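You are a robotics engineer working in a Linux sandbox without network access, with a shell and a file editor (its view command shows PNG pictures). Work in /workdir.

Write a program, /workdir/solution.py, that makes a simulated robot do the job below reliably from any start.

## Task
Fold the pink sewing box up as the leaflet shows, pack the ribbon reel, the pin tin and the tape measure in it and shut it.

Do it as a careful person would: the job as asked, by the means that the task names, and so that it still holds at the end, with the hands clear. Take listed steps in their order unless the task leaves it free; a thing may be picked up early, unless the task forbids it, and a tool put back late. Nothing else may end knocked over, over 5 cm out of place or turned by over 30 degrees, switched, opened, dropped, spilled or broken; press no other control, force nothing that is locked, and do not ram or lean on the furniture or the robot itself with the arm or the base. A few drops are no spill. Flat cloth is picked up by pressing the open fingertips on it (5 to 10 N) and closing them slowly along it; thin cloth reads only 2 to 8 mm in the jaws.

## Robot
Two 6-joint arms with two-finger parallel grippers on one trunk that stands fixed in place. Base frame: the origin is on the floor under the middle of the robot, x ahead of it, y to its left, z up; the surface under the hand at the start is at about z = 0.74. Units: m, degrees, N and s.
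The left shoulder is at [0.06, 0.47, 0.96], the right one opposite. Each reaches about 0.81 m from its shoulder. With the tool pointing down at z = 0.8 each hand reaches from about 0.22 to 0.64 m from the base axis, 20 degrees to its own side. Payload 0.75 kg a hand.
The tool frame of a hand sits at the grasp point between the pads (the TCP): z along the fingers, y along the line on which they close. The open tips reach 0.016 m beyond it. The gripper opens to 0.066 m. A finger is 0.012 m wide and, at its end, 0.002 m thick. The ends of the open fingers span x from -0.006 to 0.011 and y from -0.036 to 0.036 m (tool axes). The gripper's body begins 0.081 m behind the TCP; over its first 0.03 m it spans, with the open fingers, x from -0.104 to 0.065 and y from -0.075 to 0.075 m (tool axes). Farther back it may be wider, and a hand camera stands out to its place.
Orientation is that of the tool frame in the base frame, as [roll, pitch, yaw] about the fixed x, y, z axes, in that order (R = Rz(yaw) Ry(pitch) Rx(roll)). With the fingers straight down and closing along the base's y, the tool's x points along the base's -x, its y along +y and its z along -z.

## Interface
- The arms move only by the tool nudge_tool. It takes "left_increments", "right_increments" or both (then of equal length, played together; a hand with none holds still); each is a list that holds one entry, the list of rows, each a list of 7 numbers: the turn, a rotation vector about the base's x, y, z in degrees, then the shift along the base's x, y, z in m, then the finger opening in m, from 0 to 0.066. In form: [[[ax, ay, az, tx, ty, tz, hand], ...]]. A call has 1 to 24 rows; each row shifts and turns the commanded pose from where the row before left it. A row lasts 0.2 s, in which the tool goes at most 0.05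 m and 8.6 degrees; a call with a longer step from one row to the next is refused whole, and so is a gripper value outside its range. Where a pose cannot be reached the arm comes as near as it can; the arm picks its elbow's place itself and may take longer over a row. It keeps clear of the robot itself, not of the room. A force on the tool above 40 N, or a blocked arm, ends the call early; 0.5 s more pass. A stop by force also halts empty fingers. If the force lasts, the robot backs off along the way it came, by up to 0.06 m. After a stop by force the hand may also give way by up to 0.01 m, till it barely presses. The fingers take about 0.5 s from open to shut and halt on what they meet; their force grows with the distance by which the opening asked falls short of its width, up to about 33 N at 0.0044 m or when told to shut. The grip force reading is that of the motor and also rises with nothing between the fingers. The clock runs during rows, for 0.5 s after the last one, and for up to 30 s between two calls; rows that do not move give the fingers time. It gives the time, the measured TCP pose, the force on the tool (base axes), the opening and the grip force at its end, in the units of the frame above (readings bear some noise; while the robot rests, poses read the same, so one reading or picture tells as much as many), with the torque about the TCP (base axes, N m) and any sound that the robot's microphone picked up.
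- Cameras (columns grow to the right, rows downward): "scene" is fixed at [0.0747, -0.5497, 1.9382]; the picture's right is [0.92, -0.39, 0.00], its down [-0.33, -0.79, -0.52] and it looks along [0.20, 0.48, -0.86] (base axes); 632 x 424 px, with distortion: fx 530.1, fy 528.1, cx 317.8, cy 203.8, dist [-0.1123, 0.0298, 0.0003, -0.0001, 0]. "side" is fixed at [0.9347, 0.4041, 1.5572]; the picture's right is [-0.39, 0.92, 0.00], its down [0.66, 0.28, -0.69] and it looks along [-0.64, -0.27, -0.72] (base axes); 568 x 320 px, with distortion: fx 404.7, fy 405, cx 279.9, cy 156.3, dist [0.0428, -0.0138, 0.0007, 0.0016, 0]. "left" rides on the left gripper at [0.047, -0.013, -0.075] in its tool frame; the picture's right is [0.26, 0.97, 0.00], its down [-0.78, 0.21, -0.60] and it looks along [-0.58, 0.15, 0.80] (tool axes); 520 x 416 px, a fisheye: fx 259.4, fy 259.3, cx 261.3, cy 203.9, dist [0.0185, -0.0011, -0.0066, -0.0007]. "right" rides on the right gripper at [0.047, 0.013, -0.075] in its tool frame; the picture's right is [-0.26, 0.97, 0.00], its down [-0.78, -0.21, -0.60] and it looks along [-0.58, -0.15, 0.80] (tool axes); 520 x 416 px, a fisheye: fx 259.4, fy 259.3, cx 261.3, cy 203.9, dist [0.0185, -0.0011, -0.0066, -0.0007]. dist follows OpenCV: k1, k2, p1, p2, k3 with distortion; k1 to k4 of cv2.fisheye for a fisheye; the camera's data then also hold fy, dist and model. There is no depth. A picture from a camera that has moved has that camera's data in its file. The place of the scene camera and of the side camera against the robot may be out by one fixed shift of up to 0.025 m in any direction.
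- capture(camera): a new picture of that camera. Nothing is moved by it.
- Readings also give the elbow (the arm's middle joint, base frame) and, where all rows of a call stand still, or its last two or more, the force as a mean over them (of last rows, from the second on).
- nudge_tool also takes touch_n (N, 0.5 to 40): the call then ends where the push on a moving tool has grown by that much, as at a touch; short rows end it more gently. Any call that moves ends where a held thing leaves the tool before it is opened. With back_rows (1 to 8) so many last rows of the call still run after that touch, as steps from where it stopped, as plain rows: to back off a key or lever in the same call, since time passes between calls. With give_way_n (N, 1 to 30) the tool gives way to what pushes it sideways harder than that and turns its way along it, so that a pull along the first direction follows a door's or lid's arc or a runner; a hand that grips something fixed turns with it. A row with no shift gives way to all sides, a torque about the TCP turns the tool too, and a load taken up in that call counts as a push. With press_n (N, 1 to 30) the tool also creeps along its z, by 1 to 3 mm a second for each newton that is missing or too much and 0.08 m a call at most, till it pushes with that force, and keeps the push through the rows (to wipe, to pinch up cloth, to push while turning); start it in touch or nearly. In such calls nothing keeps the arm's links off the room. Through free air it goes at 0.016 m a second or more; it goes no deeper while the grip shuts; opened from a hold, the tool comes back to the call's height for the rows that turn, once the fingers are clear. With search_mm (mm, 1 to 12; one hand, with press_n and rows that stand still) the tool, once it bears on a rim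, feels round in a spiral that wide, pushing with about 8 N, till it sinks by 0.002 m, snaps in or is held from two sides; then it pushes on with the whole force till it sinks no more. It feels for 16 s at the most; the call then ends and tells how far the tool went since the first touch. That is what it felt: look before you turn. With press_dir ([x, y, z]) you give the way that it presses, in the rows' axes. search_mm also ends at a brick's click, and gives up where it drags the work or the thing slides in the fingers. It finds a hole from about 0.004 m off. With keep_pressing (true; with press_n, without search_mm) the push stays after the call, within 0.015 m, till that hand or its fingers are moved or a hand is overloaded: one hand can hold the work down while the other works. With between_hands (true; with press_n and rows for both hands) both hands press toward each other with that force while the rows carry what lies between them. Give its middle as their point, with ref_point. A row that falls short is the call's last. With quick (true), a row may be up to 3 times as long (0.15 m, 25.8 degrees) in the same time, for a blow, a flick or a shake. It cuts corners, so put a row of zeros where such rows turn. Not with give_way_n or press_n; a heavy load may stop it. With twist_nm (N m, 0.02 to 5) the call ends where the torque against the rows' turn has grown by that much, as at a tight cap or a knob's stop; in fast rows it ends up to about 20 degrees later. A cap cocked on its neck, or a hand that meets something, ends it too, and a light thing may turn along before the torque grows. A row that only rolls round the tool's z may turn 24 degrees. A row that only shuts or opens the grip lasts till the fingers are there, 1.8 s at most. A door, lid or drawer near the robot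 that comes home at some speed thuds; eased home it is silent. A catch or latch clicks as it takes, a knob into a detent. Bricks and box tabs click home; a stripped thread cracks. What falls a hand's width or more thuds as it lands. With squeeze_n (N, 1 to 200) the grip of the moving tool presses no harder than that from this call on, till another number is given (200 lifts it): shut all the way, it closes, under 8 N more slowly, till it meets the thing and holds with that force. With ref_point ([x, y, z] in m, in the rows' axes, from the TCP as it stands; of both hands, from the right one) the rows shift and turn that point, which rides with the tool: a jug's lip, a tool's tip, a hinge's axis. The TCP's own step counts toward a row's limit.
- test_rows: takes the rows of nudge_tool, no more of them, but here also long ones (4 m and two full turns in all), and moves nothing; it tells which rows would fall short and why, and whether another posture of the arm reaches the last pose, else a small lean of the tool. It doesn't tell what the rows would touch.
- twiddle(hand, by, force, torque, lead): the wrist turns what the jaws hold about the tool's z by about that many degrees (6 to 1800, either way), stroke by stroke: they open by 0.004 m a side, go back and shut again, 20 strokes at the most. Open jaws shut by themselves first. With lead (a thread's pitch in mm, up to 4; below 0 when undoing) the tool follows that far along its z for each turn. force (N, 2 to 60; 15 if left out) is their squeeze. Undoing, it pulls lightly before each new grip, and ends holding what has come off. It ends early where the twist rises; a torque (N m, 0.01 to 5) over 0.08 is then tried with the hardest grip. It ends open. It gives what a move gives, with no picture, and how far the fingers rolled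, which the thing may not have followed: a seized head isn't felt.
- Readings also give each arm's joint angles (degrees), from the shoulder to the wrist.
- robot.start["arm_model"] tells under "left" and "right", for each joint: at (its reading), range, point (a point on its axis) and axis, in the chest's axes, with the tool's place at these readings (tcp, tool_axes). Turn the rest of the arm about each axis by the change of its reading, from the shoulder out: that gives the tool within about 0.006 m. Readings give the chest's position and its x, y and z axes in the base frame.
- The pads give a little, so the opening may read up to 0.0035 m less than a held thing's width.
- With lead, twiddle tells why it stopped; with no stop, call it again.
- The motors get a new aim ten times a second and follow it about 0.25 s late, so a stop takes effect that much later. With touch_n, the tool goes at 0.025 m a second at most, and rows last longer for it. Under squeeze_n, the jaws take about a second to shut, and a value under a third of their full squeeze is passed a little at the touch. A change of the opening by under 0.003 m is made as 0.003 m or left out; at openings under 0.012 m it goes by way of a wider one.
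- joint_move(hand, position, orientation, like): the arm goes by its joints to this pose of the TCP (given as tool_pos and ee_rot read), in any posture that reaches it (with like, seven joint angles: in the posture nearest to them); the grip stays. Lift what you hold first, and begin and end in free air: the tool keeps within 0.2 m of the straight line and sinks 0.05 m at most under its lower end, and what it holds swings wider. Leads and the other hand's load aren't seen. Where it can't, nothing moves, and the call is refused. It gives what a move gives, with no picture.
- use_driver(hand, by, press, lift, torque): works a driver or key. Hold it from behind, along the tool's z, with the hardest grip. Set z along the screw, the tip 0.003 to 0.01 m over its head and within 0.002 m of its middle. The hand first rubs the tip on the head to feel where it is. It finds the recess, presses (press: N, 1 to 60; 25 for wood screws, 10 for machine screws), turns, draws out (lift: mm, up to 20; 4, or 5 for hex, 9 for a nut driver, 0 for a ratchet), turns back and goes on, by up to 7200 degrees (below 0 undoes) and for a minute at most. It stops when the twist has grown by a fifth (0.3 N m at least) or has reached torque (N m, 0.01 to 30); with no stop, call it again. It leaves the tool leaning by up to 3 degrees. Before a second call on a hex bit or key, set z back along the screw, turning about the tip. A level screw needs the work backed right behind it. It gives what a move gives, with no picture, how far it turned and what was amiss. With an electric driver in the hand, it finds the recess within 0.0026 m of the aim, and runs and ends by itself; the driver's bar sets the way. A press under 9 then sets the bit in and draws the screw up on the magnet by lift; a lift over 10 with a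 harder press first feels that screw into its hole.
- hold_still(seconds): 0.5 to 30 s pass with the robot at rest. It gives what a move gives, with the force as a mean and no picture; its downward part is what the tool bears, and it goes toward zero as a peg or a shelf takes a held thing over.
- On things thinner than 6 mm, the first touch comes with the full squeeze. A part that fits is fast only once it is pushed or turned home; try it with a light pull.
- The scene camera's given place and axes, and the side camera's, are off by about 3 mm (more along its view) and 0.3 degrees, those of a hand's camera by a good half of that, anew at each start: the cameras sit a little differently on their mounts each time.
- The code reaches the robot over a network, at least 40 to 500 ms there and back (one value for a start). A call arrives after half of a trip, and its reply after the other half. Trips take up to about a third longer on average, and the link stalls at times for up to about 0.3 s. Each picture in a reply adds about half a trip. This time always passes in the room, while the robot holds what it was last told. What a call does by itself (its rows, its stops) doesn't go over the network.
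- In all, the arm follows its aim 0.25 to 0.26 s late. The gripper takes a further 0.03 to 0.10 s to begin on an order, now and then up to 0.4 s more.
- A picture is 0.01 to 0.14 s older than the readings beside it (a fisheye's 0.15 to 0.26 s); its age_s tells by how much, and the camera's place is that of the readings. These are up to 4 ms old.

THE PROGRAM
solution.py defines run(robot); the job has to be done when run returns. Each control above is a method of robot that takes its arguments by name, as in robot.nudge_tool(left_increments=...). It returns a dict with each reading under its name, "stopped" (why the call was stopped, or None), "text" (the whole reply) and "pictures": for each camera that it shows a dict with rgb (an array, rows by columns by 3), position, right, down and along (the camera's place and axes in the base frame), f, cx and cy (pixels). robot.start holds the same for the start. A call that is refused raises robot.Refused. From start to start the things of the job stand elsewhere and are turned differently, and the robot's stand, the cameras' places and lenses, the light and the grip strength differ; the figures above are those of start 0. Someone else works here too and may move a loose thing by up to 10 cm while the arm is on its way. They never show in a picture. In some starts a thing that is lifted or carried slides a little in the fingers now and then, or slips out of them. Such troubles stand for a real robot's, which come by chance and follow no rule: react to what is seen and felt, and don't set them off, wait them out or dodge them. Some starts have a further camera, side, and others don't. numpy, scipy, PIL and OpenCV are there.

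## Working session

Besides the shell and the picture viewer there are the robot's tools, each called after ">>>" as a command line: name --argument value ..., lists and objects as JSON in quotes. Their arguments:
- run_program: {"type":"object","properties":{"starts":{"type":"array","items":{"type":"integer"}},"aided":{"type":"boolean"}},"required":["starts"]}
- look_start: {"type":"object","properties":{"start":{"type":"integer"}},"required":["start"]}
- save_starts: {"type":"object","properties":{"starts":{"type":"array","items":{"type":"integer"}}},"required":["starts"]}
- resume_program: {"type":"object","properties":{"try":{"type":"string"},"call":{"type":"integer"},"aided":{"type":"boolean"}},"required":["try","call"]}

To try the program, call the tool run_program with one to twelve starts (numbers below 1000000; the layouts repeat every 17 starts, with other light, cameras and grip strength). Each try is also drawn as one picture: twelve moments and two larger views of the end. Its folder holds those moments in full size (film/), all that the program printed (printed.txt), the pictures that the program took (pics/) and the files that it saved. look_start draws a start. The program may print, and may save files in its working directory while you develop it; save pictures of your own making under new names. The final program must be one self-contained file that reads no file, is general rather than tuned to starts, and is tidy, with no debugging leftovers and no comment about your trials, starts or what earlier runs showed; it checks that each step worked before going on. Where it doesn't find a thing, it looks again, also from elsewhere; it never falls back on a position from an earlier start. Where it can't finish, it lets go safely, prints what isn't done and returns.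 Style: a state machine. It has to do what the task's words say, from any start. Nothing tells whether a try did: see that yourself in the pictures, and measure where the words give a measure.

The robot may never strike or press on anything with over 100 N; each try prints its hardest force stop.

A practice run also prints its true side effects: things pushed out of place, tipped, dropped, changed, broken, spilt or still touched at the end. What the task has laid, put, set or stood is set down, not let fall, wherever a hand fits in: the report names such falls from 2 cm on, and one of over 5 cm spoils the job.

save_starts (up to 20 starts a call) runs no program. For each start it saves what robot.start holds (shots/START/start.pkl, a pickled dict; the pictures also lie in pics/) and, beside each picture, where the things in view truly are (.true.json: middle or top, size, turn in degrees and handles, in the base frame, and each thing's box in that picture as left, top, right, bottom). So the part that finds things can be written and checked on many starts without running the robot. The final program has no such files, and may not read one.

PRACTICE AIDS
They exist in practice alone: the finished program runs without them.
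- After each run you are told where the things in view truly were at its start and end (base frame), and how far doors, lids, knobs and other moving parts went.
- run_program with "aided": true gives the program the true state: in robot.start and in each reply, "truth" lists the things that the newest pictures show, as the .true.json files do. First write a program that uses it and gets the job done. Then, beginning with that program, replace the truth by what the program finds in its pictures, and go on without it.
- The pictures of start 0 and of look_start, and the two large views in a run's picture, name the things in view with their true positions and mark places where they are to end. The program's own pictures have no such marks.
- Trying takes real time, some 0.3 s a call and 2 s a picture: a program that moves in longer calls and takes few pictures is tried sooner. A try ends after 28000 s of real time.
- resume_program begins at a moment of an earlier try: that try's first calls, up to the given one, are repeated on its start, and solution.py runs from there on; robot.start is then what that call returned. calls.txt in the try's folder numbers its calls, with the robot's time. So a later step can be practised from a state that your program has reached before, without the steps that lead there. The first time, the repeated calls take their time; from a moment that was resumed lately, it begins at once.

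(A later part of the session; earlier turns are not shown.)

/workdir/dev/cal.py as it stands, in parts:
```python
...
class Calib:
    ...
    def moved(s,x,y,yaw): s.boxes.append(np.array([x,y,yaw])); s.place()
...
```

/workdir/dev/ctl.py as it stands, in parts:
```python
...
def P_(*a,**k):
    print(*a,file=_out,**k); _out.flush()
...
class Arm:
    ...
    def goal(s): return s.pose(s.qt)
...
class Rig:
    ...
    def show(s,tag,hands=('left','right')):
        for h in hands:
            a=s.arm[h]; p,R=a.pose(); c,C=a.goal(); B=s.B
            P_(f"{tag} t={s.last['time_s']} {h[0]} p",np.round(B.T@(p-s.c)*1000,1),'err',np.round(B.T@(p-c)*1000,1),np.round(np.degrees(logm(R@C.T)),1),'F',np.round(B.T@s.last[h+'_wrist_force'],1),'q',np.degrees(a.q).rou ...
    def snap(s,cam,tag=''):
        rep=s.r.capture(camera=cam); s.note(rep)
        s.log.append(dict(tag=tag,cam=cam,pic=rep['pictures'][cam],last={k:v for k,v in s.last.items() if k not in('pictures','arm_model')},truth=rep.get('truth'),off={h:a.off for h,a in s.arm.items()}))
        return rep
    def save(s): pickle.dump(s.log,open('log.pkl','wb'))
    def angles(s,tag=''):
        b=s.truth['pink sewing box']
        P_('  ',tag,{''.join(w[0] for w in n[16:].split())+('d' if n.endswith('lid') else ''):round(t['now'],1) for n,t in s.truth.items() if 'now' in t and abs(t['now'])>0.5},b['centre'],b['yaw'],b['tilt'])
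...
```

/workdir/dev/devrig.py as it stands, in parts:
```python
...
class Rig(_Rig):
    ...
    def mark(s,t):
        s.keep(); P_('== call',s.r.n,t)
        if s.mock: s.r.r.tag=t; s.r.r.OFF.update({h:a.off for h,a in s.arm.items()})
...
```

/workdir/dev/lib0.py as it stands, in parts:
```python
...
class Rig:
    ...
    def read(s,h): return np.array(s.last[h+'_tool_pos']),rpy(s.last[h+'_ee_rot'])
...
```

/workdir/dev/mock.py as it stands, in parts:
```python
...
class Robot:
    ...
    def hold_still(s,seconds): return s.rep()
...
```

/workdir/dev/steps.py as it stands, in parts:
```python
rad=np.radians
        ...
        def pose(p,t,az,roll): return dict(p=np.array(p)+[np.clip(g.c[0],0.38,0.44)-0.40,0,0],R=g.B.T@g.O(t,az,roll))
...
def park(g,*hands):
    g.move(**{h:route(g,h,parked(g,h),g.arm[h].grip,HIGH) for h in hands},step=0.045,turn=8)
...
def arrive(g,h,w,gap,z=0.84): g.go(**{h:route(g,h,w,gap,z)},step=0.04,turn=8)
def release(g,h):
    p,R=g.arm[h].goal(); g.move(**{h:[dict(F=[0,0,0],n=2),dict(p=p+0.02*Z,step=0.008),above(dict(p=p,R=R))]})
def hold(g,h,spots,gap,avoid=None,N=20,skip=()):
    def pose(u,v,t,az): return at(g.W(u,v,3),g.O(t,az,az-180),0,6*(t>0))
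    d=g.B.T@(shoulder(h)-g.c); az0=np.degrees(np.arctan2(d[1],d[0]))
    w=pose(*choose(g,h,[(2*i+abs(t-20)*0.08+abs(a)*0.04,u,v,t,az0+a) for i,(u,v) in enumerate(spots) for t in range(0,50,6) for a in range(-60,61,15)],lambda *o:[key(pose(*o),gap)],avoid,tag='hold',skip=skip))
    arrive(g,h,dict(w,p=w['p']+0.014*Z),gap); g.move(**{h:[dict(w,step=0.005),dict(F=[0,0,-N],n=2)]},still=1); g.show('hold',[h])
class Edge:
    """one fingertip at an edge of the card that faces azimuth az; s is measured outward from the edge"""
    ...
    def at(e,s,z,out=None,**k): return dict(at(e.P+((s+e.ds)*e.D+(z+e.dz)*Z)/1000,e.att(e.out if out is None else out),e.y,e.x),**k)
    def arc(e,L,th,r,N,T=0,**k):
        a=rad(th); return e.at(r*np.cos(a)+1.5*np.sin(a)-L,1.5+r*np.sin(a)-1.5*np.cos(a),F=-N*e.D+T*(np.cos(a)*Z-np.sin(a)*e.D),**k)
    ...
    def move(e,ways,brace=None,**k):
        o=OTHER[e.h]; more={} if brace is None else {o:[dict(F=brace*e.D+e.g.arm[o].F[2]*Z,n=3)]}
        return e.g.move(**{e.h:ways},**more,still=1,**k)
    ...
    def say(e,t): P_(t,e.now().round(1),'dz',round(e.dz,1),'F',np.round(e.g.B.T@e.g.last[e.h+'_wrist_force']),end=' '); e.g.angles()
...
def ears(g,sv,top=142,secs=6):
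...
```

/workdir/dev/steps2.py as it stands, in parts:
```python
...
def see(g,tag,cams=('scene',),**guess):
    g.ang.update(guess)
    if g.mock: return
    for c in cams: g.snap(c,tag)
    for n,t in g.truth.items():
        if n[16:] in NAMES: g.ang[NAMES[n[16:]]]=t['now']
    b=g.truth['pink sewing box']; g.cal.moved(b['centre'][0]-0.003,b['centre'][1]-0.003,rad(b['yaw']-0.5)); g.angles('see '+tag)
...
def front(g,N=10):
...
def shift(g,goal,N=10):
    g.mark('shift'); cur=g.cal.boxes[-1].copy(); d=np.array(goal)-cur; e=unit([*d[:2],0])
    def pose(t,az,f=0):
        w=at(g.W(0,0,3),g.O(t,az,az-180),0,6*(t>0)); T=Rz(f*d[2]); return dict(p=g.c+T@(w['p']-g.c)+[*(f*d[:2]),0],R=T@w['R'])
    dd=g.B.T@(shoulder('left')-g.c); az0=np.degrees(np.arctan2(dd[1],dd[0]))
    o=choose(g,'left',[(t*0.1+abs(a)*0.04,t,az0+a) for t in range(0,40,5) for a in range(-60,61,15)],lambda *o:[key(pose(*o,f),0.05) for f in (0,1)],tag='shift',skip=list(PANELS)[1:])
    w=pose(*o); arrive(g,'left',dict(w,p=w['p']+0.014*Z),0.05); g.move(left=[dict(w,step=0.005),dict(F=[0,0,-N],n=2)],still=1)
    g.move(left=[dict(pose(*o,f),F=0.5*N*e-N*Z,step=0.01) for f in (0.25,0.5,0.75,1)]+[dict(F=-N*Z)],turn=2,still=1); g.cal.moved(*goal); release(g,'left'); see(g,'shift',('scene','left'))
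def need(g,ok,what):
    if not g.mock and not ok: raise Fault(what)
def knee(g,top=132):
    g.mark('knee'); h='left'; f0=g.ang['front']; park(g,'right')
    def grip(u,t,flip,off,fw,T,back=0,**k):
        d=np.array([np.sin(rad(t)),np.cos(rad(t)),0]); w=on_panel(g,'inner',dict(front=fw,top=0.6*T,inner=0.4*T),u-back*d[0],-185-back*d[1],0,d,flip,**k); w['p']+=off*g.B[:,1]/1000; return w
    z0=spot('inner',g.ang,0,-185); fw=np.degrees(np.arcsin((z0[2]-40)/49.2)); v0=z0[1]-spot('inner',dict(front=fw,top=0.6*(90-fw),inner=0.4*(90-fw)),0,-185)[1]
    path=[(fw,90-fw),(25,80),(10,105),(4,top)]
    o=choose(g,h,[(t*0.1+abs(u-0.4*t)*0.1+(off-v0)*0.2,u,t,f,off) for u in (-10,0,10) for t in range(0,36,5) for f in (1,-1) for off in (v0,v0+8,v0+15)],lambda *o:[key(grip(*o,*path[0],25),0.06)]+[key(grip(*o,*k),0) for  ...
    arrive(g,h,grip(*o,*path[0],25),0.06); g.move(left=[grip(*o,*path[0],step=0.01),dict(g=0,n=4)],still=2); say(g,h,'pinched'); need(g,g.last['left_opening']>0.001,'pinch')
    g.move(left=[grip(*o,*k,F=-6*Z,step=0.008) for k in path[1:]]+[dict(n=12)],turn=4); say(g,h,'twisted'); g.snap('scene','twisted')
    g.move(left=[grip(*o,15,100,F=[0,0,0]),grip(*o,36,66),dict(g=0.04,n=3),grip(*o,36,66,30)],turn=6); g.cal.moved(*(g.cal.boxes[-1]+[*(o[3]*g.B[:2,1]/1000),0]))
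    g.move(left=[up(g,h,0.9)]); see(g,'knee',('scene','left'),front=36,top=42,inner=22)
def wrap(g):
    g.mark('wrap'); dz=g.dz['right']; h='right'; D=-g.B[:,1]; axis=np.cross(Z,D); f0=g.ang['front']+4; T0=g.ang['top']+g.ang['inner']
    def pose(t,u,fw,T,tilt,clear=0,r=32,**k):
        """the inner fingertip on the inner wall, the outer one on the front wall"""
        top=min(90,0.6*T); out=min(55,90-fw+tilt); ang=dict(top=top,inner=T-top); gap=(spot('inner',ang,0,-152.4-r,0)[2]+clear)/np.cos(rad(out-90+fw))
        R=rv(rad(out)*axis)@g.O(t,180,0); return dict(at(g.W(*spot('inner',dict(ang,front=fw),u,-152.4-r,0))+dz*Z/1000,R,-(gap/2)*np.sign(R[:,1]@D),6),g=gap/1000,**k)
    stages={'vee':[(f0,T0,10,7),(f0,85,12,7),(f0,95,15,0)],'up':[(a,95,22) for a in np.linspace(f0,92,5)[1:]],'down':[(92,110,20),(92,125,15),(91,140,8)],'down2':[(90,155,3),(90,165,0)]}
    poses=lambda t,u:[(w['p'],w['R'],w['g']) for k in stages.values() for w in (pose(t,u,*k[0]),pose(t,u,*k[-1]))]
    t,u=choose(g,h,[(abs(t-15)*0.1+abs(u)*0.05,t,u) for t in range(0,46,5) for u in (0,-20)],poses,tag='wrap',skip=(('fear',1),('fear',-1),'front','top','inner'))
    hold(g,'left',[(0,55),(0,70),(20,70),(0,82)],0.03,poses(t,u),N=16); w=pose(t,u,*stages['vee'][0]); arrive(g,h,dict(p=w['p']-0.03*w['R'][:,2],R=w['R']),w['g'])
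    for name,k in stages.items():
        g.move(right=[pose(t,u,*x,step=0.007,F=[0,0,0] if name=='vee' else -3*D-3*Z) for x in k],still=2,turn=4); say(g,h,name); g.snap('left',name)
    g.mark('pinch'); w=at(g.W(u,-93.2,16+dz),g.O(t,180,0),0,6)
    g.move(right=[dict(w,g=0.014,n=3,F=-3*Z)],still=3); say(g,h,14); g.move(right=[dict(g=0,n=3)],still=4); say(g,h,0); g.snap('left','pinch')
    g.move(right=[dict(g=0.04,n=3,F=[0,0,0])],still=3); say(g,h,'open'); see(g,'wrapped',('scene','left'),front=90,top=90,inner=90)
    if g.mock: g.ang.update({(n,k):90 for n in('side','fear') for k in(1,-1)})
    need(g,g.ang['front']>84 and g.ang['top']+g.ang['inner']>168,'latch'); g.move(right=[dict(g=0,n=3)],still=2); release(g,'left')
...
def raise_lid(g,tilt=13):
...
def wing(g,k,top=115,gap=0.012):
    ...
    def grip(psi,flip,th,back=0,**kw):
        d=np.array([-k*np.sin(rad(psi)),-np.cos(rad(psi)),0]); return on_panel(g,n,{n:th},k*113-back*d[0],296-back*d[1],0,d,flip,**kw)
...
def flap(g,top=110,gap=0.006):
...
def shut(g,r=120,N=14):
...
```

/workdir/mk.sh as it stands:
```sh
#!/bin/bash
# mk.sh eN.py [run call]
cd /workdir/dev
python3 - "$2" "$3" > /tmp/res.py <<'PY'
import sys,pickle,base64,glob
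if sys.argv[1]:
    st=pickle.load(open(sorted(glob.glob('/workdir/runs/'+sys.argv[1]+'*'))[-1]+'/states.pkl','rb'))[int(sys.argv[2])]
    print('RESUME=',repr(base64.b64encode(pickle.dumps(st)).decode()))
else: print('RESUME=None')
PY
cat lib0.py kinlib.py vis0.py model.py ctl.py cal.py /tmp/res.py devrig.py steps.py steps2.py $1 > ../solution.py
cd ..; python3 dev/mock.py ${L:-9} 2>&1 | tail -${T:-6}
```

```bash
cd /workdir; cat runs/028*/out.txt | cut -c1-250 | tail -n +12; ls runs/028*/pics | grep png; cat sheet.py zoom.py
```

```text
95 [-119.7   91.7] dz 1.4 F [-12. -16.  -0.]     {'ls': 79.8, 'lfe': 89.2, 'fw': 87.8, 'wt': 23.2, 'lbe': 83.5, 'iw': 8.7, 'rs': 74.0, 'rfe': 91.2, 'llw': 1.3, 'rlw': 1.3, 'rbe': 81.4} [0.395, 0.133, 0.741] 10.0 0
off [-1.4 60.6] dz 1.4 F [10.  8. -6.]     {'ls': 79.8, 'lfe': 85.0, 'fw': 45.8, 'wt': 14.1, 'lbe': 83.5, 'iw': 3.7, 'rs': 74.0, 'rfe': 80.8, 'llw': 1.3, 'rlw': 1.3, 'rbe': 81.4} [0.395, 0.133, 0.741] 10.0 0
   see front {'ls': 79.8, 'lfe': 85.0, 'fw': 45.8, 'wt': 14.1, 'lbe': 83.5, 'iw': 3.7, 'rs': 74.0, 'rfe': 80.8, 'llw': 1.3, 'rlw': 1.3, 'rbe': 81.4} [0.395, 0.133, 0.741] 10.0 0
== call 159 knee
  choose knee left [10.  25.   1.  -4.3] 6 reach
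pinched [  10.2 -142.2   72.6] err [ 0.2 -1.5  0.5] 0.002 30.0 [-4.  8.  3.]     {'ls': 79.8, 'lfe': 84.6, 'fw': 44.8, 'wt': 29.2, 'lbe': 83.1, 'iw': 14.9, 'rs': 74.0, 'rfe': 80.3, 'llw': 1.3, 'rlw': 1.3, 'rbe': 81.0} [0.396, 0.125, 0.742] 10.0 0
twisted [   6.9 -129.1   31.7] err [-3.1 -1.9 -2.5] 0.002 29.8 [-3.  7.  8.]     {'ls': 79.8, 'lfe': 84.6, 'wt': 113.7, 'lbe': 83.1, 'iw': 14.1, 'rs': 74.0, 'rfe': 80.3, 'llw': 1.3, 'rlw': 1.3, 'rbe': 81.0} [0.392, 0.13, 0.742] 10.0 0
   see knee {'ls': 79.8, 'lfe': 84.5, 'fw': 23.6, 'wt': 65.7, 'lbe': 83.1, 'iw': 5.8, 'rs': 74.0, 'rfe': 80.3, 'llw': 1.3, 'rlw': 1.3, 'rbe': 81.0} [0.395, 0.127, 0.742] 11.0 0
== call 172 shift
  choose shift left [  0.  123.3] 10 ok
   see shift {'ls': 79.8, 'lfe': 84.5, 'fw': 22.2, 'wt': 65.5, 'lbe': 83.1, 'iw': 5.8, 'rs': 74.0, 'rfe': 80.3, 'llw': 1.3, 'rlw': 1.3, 'rbe': 80.9} [0.395, 0.067, 0.742] 10.0 0
== call 180 wrap
  choose wrap right [15  0] 10 ok
  choose hold left [  0.   70.   18.  134.8] 7 hand
hold t=403.5 l p [ 4.5 64.7  8.3] err [ 0.5 -1.2  3.5] [-0.1 -0.2 -0.2] F [-2.9  6.2 21.7] q [ 47  33 107 -10  24  25] o 0.0298
vee [   7.8 -141.6   44.3] err [ 2.  -2.8  0.2] 0.0389 0.0 [-8. -7.  5.]     {'ls': 79.8, 'lfe': 84.5, 'fw': 34.0, 'wt': 76.6, 'lbe': 83.1, 'iw': 6.2, 'rs': 74.0, 'rfe': 80.3, 'llw': 1.3, 'rlw': 1.3, 'rbe': 80.9} [0.396, 0.065, 0.741] 10.0 0
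up [  5.7 -81.   47.8] err [-0.1 -3.5  0.4] 0.0424 1.5 [-14. -17.   8.]     {'ls': 87.0, 'lfe': 123.6, 'fw': 91.6, 'wt': 80.3, 'lbe': 83.1, 'iw': 7.3, 'rs': 86.3, 'rfe': 135.0, 'llw': 1.3, 'rlw': 1.3, 'rbe': 80.9} [0.396, 0.065, 0.741] 10.0 0
down [  9.2 -78.7  50.1] err [ 3.4  4.2 21.6] 0.0396 27.5 [-18. -22.  23.]     {'ls': 88.0, 'lfe': 124.1, 'fw': 91.6, 'wt': 75.3, 'lbe': 83.1, 'iw': 16.3, 'rs': 88.5, 'rfe': 136.3, 'llw': 1.3, 'rlw': 1.3, 'rbe': 80.9} [0.398, 0.067, 0.741] 10.0 0
down2 [  9.4 -78.9  51.4] err [ 3.6 10.2 28.3] 0.0387 25.0 [-16. -18.  23.]     {'ls': 89.3, 'lfe': 125.0, 'fw': 91.7, 'wt': 77.7, 'lbe': 83.1, 'iw': 15.0, 'rs': 90.4, 'rfe': 137.7, 'llw': 1.3, 'rlw': 1.3, 'rbe': 80.9} [0.398, 0.067, 0.741] 10.0 0
== call 193 pinch
14 [ 15.4 -87.7  52.8] err [ 9.6  5.5 33.9] 0.0173 9.1 [-6. -7. 14.]     {'ls': 91.6, 'lfe': 125.5, 'fw': 91.3, 'wt': 86.9, 'lbe': 83.0, 'iw': 6.6, 'rs': 90.9, 'rfe': 110.1, 'llw': 1.3, 'rlw': 1.3, 'rbe': 80.9} [0.398, 0.068, 0.741] 11.0 0
   TEXT ['stopped in row 1 (left hand): the force on the tool passed its limit at 40 N (the readings are from after the stop); the commanded pose is now the measured one']
   STOP stopped in row 1 (left hand): the force on the tool passed its limit at 40 N (the readings are from after the stop); the commanded pose is now the measured one
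FAULT stopped in row 1 (left hand): the force on the tool passed its limit at 40 N (the readings are from after the stop); the commanded pose is now the measured one
179_side.png
180_scene.png
198_scene.png
199_left.png
200_right.png
209_scene.png
213_scene.png
214_left.png
221_scene.png
222_left.png
229_left.png
231_left.png
234_left.png
236_left.png
239_scene.png
import sys,pickle,cv2,numpy as np,glob
run=sorted(glob.glob('/workdir/runs/*'+(sys.argv[1] if sys.argv[1]!='-' else '')+'*'))[-1]; log=pickle.load(open(run+'/log.pkl','rb'))
sel=eval(sys.argv[2]) if len(sys.argv)>2 else range(len(log)); n=int(sys.argv[3]) if len(sys.argv)>3 else 3
ims=[]
for i in sel:
    if i>=len(log): continue
    l=log[i]; im=np.zeros((424,632,3),np.uint8); a=l['pic']['rgb']; im[:a.shape[0],:a.shape[1]]=(255*(a/255.)**0.8).astype(np.uint8); cv2.putText(im,f"{i} {l['cam']} {l['tag']}",(5,20),0,0.6,(255,255,0),2); ims.append(im)
while len(ims)%n: ims.append(ims[0]*0)
cv2.imwrite('/workdir/v/a.png',np.vstack([np.hstack(ims[i:i+n]) for i in range(0,len(ims),n)])[...,::-1])
import sys,pickle,cv2,numpy as np,glob
run=sorted(glob.glob('/workdir/runs/*'+(sys.argv[1] if sys.argv[1]!='-' else '')+'*'))[-1]; log=pickle.load(open(run+'/log.pkl','rb'))
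sel=eval(sys.argv[2]); x,y,w,h,k,n=map(int,sys.argv[3:9]); ims=[]
for i in sel:
    if i>=len(log): continue
    l=log[i]; im=cv2.resize((255*(l['pic']['rgb'][y:y+h,x:x+w]/255.)**0.7).astype(np.uint8),None,fx=k,fy=k,interpolation=cv2.INTER_CUBIC); cv2.putText(im,f"{i} {l['tag']}",(5,20),0,0.6,(255,255,0),2); ims.append(im)
while len(ims)%n: ims.append(ims[0]*0)
cv2.imwrite('/workdir/v/a.png',np.vstack([np.hstack(ims[i:i+n]) for i in range(0,len(ims),n)])[...,::-1])
```

```bash
cd /workdir; python3 sheet.py 028 "[5,7,9,10,11,12,13]" 3
```

```text
(no output)
```

View /workdir/v/a.png

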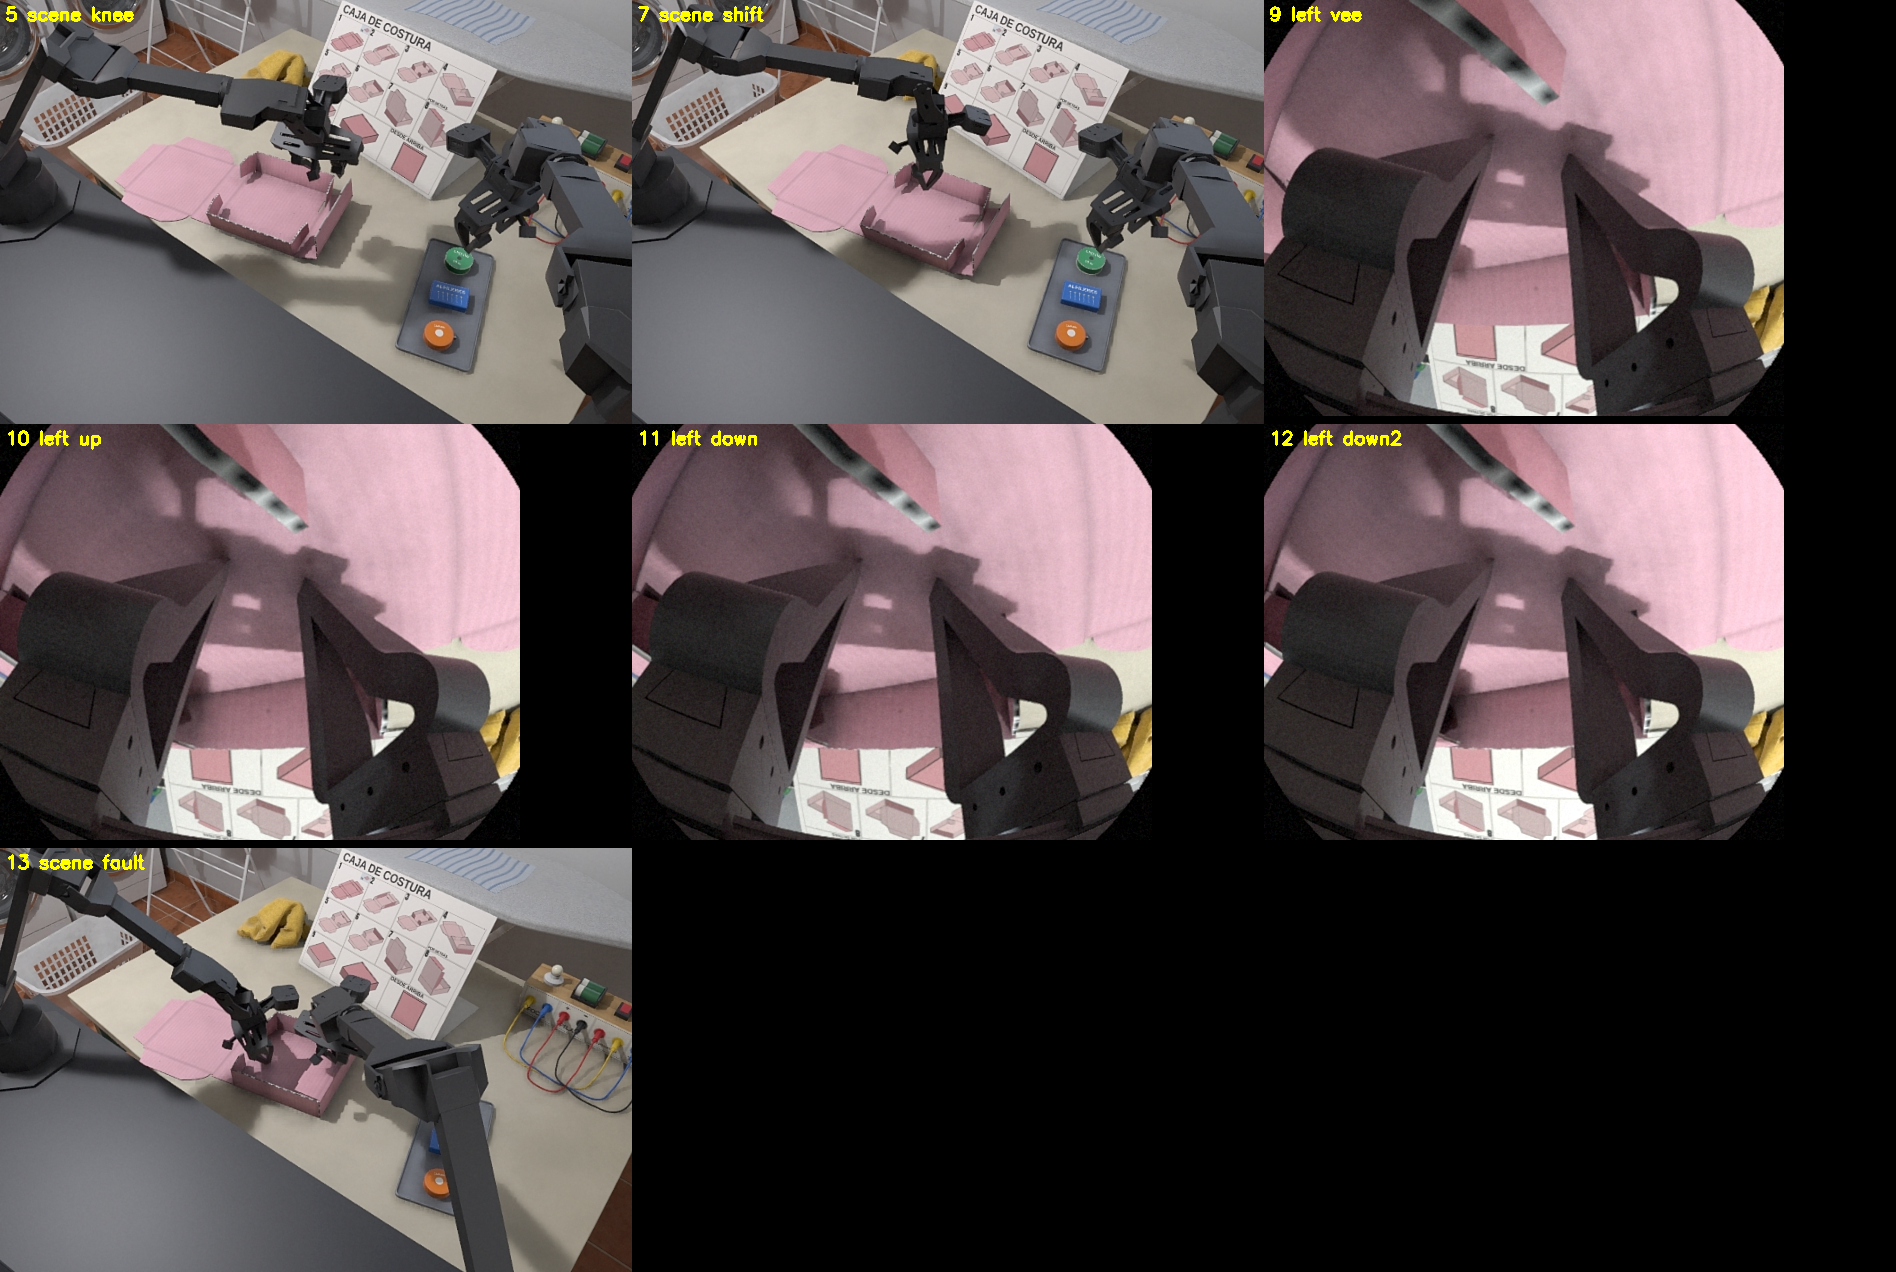

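```bash
cd /workdir && grep -E "^(==|142|125|45|in|off|down|hold|push|12|28|   held)" runs/025*/out.txt | cut -c1-200; cat dev/e14.py
```

```text
== call 35 drag (30, 290)
== call 43 drag (0, 0)
== call 49 precrease -1
hold t=89.2 l p [113.9 -44.5   9.1] err [0.6 0.2 4.3] [-0.2 -0.3  0. ] F [11.8 -9.7 27.3] q [38 48 77  4 39 -6] o 0.0079
down [8.5 0. ] dz 3.7 F [ -6. -12.  13.]     {} [0.389, 0.134, 0.742] 9.0 0
push [-2.9  0. ] dz 3.7 F [-15.  -6.   7.]     {} [0.389, 0.134, 0.742] 9.0 0
12 [-4.6 44.1] dz 3.7 F [-15.  -1.  -4.]     {'ls': 3.9, 'fw': 1.9, 'bw': 3.1, 'rs': 10.1} [0.39, 0.134, 0.758] 8.0 10
28 [-33.3 118.7] dz 3.7 F [-16.  -6.   2.]     {'ls': 9.1, 'fw': 4.4, 'bw': 8.7, 'rs': 29.0} [0.401, 0.136, 0.786] 8.0 29
off [  9.8 110.6] dz 3.7 F [ 2.  3. -5.]     {'ls': 1.3, 'fw': 1.6, 'bw': 0.9, 'rs': 5.7} [0.39, 0.135, 0.75] 8.0 6
== call 59 precrease 1
hold t=121.2 r p [-109.2   26.5    6.7] err [-1.2  1.4  1.3] [0.2 0.1 0. ] F [12.  23.4 20.1] q [ 70  58  56   7  39 -10] o 0.0079
down [12.5  0. ] dz 5.5 F [-10.  10.  13.]     {'fw': 0.8, 'rs': 8.7, 'rlw': 1.4} [0.389, 0.136, 0.741] 8.0 0
push [1.2 3.9] dz 5.5 F [23. -6. -4.]     {'fw': 0.8, 'rs': 13.1, 'rlw': 1.4} [0.39, 0.135, 0.741] 8.0 0
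12 [-9.3 49.9] dz 5.5 F [21. -6. -3.]     {'ls': 9.7, 'fw': 1.4, 'bw': 3.0, 'rs': 23.1, 'llw': 0.8, 'rlw': 1.4} [0.388, 0.134, 0.757] 8.0 10
28 [-37.5 108.4] dz 5.5 F [15. -6. -2.]     {'ls': 26.4, 'fw': 2.2, 'lbe': 0.6, 'bw': 7.9, 'rs': 23.6, 'llw': 2.1, 'rlw': 1.4} [0.38, 0.132, 0.783] 8.0 27
off [ 10.5 110.2] dz 5.5 F [-3.  1. -6.]     {'ls': 4.4, 'fw': 1.1, 'lbe': 0.7, 'bw': 0.6, 'rs': 12.5, 'llw': 2.1, 'rlw': 1.4} [0.389, 0.134, 0.748] 8.0 4
== call 72 side 1
hold t=153.8 r p [  4.2 -47.    8.9] err [0.1 1.2 1.9] [ 0.3 -0.3 -0.3] F [ 6.1 13.  18.9] q [ 66  55  71 -52  25  78] o 0.0399
down [11.  0.] dz 5.5 F [-17.  14.  13.]     {'ls': 7.5, 'fw': 0.9, 'lbe': 0.7, 'rs': 12.3, 'llw': 1.4, 'rlw': 1.4} [0.389, 0.134, 0.741] 8.0 0
in [-1.2  5.2] dz 5.5 F [17. -6. -4.]     {'ls': 7.5, 'fw': 0.9, 'lbe': 0.7, 'rs': 18.3, 'llw': 1.4, 'rlw': 1.4} [0.389, 0.134, 0.741] 8.0 0
45 [-31.6  28.1] dz 5.5 F [18. -7. -5.]     {'ls': 7.5, 'fw': 0.9, 'lbe': 0.7, 'rs': 68.0, 'llw': 1.4, 'rlw': 1.4} [0.389, 0.134, 0.741] 8.0 0
125 [-69.2  32. ] dz 5.5 F [16. -8. -4.]     {'ls': 7.5, 'lbe': 0.7, 'rs': 128.9, 'llw': 1.4, 'rlw': 1.4} [0.389, 0.134, 0.741] 8.0 0
142 [-74.1  29.8] dz 5.5 F [17. -7. -0.]     {'ls': 7.5, 'lbe': 0.7, 'rs': 136.0, 'rfe': -2.8, 'llw': 1.4, 'rlw': 1.4, 'rbe': -2.7} [0.389, 0.134, 0.741] 8.0 0
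   held {'ls': 7.5, 'lbe': 0.7, 'rs': 136.6, 'rfe': -4.3, 'llw': 1.4, 'rlw': 1.4, 'rbe': -4.3} [0.389, 0.134, 0.741] 8.0 0
off [-23.7 121.1] dz 5.5 F [-2.  2. -6.]     {'ls': 7.5, 'lbe': 0.7, 'rs': 80.6, 'rfe': -0.9, 'llw': 1.4, 'rlw': 1.4, 'rbe': -1.0} [0.389, 0.133, 0.741] 8.0 0
== call 89 side -1
hold t=192.0 l p [ 3.8 44.8  8.4] err [ 0.4 -0.6  3.6] [-0.1 -0.1  0.3] F [-2.5  0.2 25. ] q [ 41  29 116   4  19  -4] o 0.0399
down [8. 0.] dz 3.5 F [ -7. -10.  12.]     {'ls': 7.5, 'lbe': 0.7, 'rs': 80.5, 'rfe': -0.9, 'llw': 1.4, 'rlw': 1.4, 'rbe': -1.0} [0.389, 0.133, 0.741] 8.0 0
in [-3.4  0.3] dz 3.5 F [-13. -12.  12.]     {'ls': 7.7, 'lbe': 0.7, 'rs': 80.5, 'rfe': -0.9, 'llw': 1.4, 'rlw': 1.4, 'rbe': -1.0} [0.389, 0.133, 0.741] 8.0 0
45 [-35.7  34.6] dz 3.5 F [-7.  3. -5.]     {'ls': 63.9, 'lbe': 0.7, 'rs': 80.5, 'rfe': -0.9, 'llw': 1.4, 'rlw': 1.4, 'rbe': -1.0} [0.393, 0.135, 0.741] 10.0 0
125 [-72.8  33.5] dz 3.5 F [-12.  -6.   8.]     {'ls': 119.5, 'lbe': 0.7, 'rs': 80.5, 'rfe': -0.9, 'llw': 1.4, 'rlw': 1.4, 'rbe': -1.0} [0.393, 0.135, 0.741] 10.0 0
142 [-81.4  27.2] dz 3.5 F [-12.  -7.  11.]     {'ls': 135.9, 'lfe': -2.5, 'lbe': -2.4, 'rs': 80.5, 'rfe': -0.9, 'llw': 1.4, 'rlw': 1.4, 'rbe': -1.0} [0.393, 0.135, 0.741] 10.0 0
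   held {'ls': 136.6, 'lfe': -4.3, 'lbe': -4.3, 'rs': 80.5, 'rfe': -0.9, 'llw': 1.4, 'rlw': 1.4, 'rbe': -1.0} [0.393, 0.135, 0.741] 10.0 0
off [-24.9 118.9] dz 3.5 F [-1. -1. -6.]     {'ls': 80.4, 'lfe': -0.9, 'lbe': -0.9, 'rs': 80.5, 'rfe': -0.9, 'llw': 1.4, 'rlw': 1.4, 'rbe': -1.0} [0.393, 0.135, 0.741] 10.0 0
== call 106 sides
def run(robot):
    g=Rig(robot); g.boxframe(); g.c[:2]+=[-0.003,-0.004]; W,B=g.W,g.B; sg=1; Z=np.array([0,0,1.]); U=B[:,0]
    def att(o): return B@Ry(rad(o))@B.T@g.O(42,90,-90)
    R=att(22); y=33*np.sign((R[:,1]@B[:,0])*sg); x=6*np.sign(-R[2,0]); dz=[7]
    def f(u,z,o=22,yy=y,**k): return dict(at(W(sg*u,20,z+dz[0]),att(o),yy,x),**k)
    def arc(th,r,**k): a=rad(th); return f(91.5+r*np.cos(a)+1.5*np.sin(a),1.5+r*np.sin(a)-1.5*np.cos(a),**k)
    try:
        g.move(left=[f(152,30),f(152,1,step=0.008),f(135,1,step=0.003)],still=1); g.angles('in')
        for th in (20,40,60,80):
            g.move(left=[arc(th,38,step=0.004,F=-2*U)],still=1); g.angles(th); P_(tipuv(g,'left',y,x).round(1),np.round(B.T@g.last['left_wrist_force'],1))
        g.move(left=[f(93,30,o=0,F=[0,0,0])],still=1); g.angles('90')
        g.move(left=[f(91.5,30,o=0,yy=0,g=0,n=8)],still=4); g.angles('pinch'); P_(g.last['left_opening'],g.last['left_grip_force'])
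        g.move(right=[dict(F=[0,0,0],n=2),up(g,'right',0.88)],still=1); g.angles('free')
        for z in (10,25,50,90):
            g.move(left=[f(91.5,30+z,o=0,yy=0,step=0.006)],still=2); g.angles(z); P_(tipuv(g,'left',0,x).round(1))
        g.snap('scene'); g.snap('right')
        g.r.hold_still(seconds=8); g.angles('later')
    finally: g.save()
```

```bash
cd /workdir && python3 - <<'E'
s=open('dev/steps.py').read()
s=s.replace("""g.move(**{h:[dict(w,step=0.005),dict(F=[0,0,-N],n=2)]},still=1); g.show('hold',[h])""","""g.move(**{h:[dict(w,step=0.005),dict(F=-3*Z)]},still=1)
    a=g.arm[h]; g.move(**{h:[dict(p=np.array([*w['p'][:2],a.pose()[0][2]]),F=-N*Z,n=2)]},still=1); g.show('hold',[h])""")
open('dev/steps.py','w').write(s)
s=open('dev/steps2.py').read()
s=s.replace("""stages={'vee':[(f0,T0,10,7),(f0,85,12,7),(f0,95,15,0)],'up':[(a,95,22) for a in np.linspace(f0,92,5)[1:]],'down':[(92,110,20),(92,125,15),(91,140,8)],""",
"""stages={'vee':[(f0,T0,10,7),(f0,85,12,7),(f0,90,15,0)],'up':[(a,T,30) for a,T in zip(np.linspace(f0,91,5)[1:],(90,86,82,80))],'flat':[(91,95,24),(91,110,20)],'down':[(91,125,15),(91,140,8)],""")
s=s.replace("say(g,h,name); g.snap('left',name)","say(g,h,name)\n        need(g,g.arm[h].pose()[0][2]-g.arm[h].goal()[0][2]<0.016,'propped')")
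s=s.replace("def knee(g,top=132)","def knee(g,top=125)").replace("grip(*o,15,100,F=[0,0,0]),grip(*o,36,66),dict(g=0.04,n=3),grip(*o,36,66,30)","grip(*o,12,100,F=[0,0,0]),grip(*o,26,66),dict(g=0.04,n=3),grip(*o,26,66,30)").replace("front=36,top=42,inner=22","front=23,top=60,inner=6").replace("top=0.6*T,inner=0.4*T","top=0.85*T,inner=0.15*T").replace("top=0.6*(90-fw),inner=0.4*(90-fw)","top=0.85*(90-fw),inner=0.15*(90-fw)").replace("top=min(90,0.6*T)","top=min(90,0.9*T)")
open('dev/steps2.py','w').write(s)
E
cat > dev/e18.py <<'E'
def again(g,sg):
    h='left' if sg>0 else 'right'; L=49.5; g.mark(f'again {sg}'); park(g,h)
    e=Edge(g,h,[(sg*141,sg*v) for v in (20,40,60)],90-90*sg,16,[(-20,35),(-78,23),(-84,12),(-23,120)],skip=[(n,sg) for n in('side','fear','bear')]); hold(g,OTHER[h],[(-sg*u,-sg*v) for u,v in ((0,50),(25,50),(25,65),(45,65))],0.04,e.keys,N=16); e.dz=4.5
    arrive(g,h,e.arc(L,55,40,0),0.066); e.move([e.arc(L,th,36,0,4,step=0.009) for th in (75,90,110,125,135)],brace=2); e.say(135)
    for th in (145,152,160,168):
        e.move([e.arc(L,th,38,0,6,step=0.004),dict(n=3)]); e.say(th); see(g,'over',())
        if g.ang['side',sg]>156 or np.linalg.norm(g.last[h+'_wrist_force'])>30: break
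    g.r.hold_still(seconds=6); g.snap('scene','held'); g.angles('held')
    e.move([e.arc(L,th,38,0,step=0.012) for th in (140,125,100,75,60)]+[e.at(-23,70),e.at(-23,120)],brace=0); e.say('off'); release(g,OTHER[h]); see(g,'again')
def run(robot):
    g=Rig(robot); g.ang={('side',1):80,('side',-1):80}; g.cal.moved(0.391,0.131,rad(9))
    try:
        again(g,1)
        good=g.ang['side',1]>85 or g.mock
        if good: again(g,-1)
        ears(g,1); see(g,'bears'); ears(g,-1,top=135 if good else 100); see(g,'start'); front(g); knee(g); shift(g,(0.39,0.06,rad(10))); wrap(g)
        raise_lid(g); wing(g,1); wing(g,-1); flap(g); release(g,'right'); shut(g)
        g.mark('end')
    except Fault as e: P_('FAULT',e); g.snap('scene','fault')
    finally: g.save()
E
L=15 T=40 ./mk.sh e18.py 025 106
```

```text
[(5, 'sing', 'ear')]
start 15 calls 147 time 610.5
```

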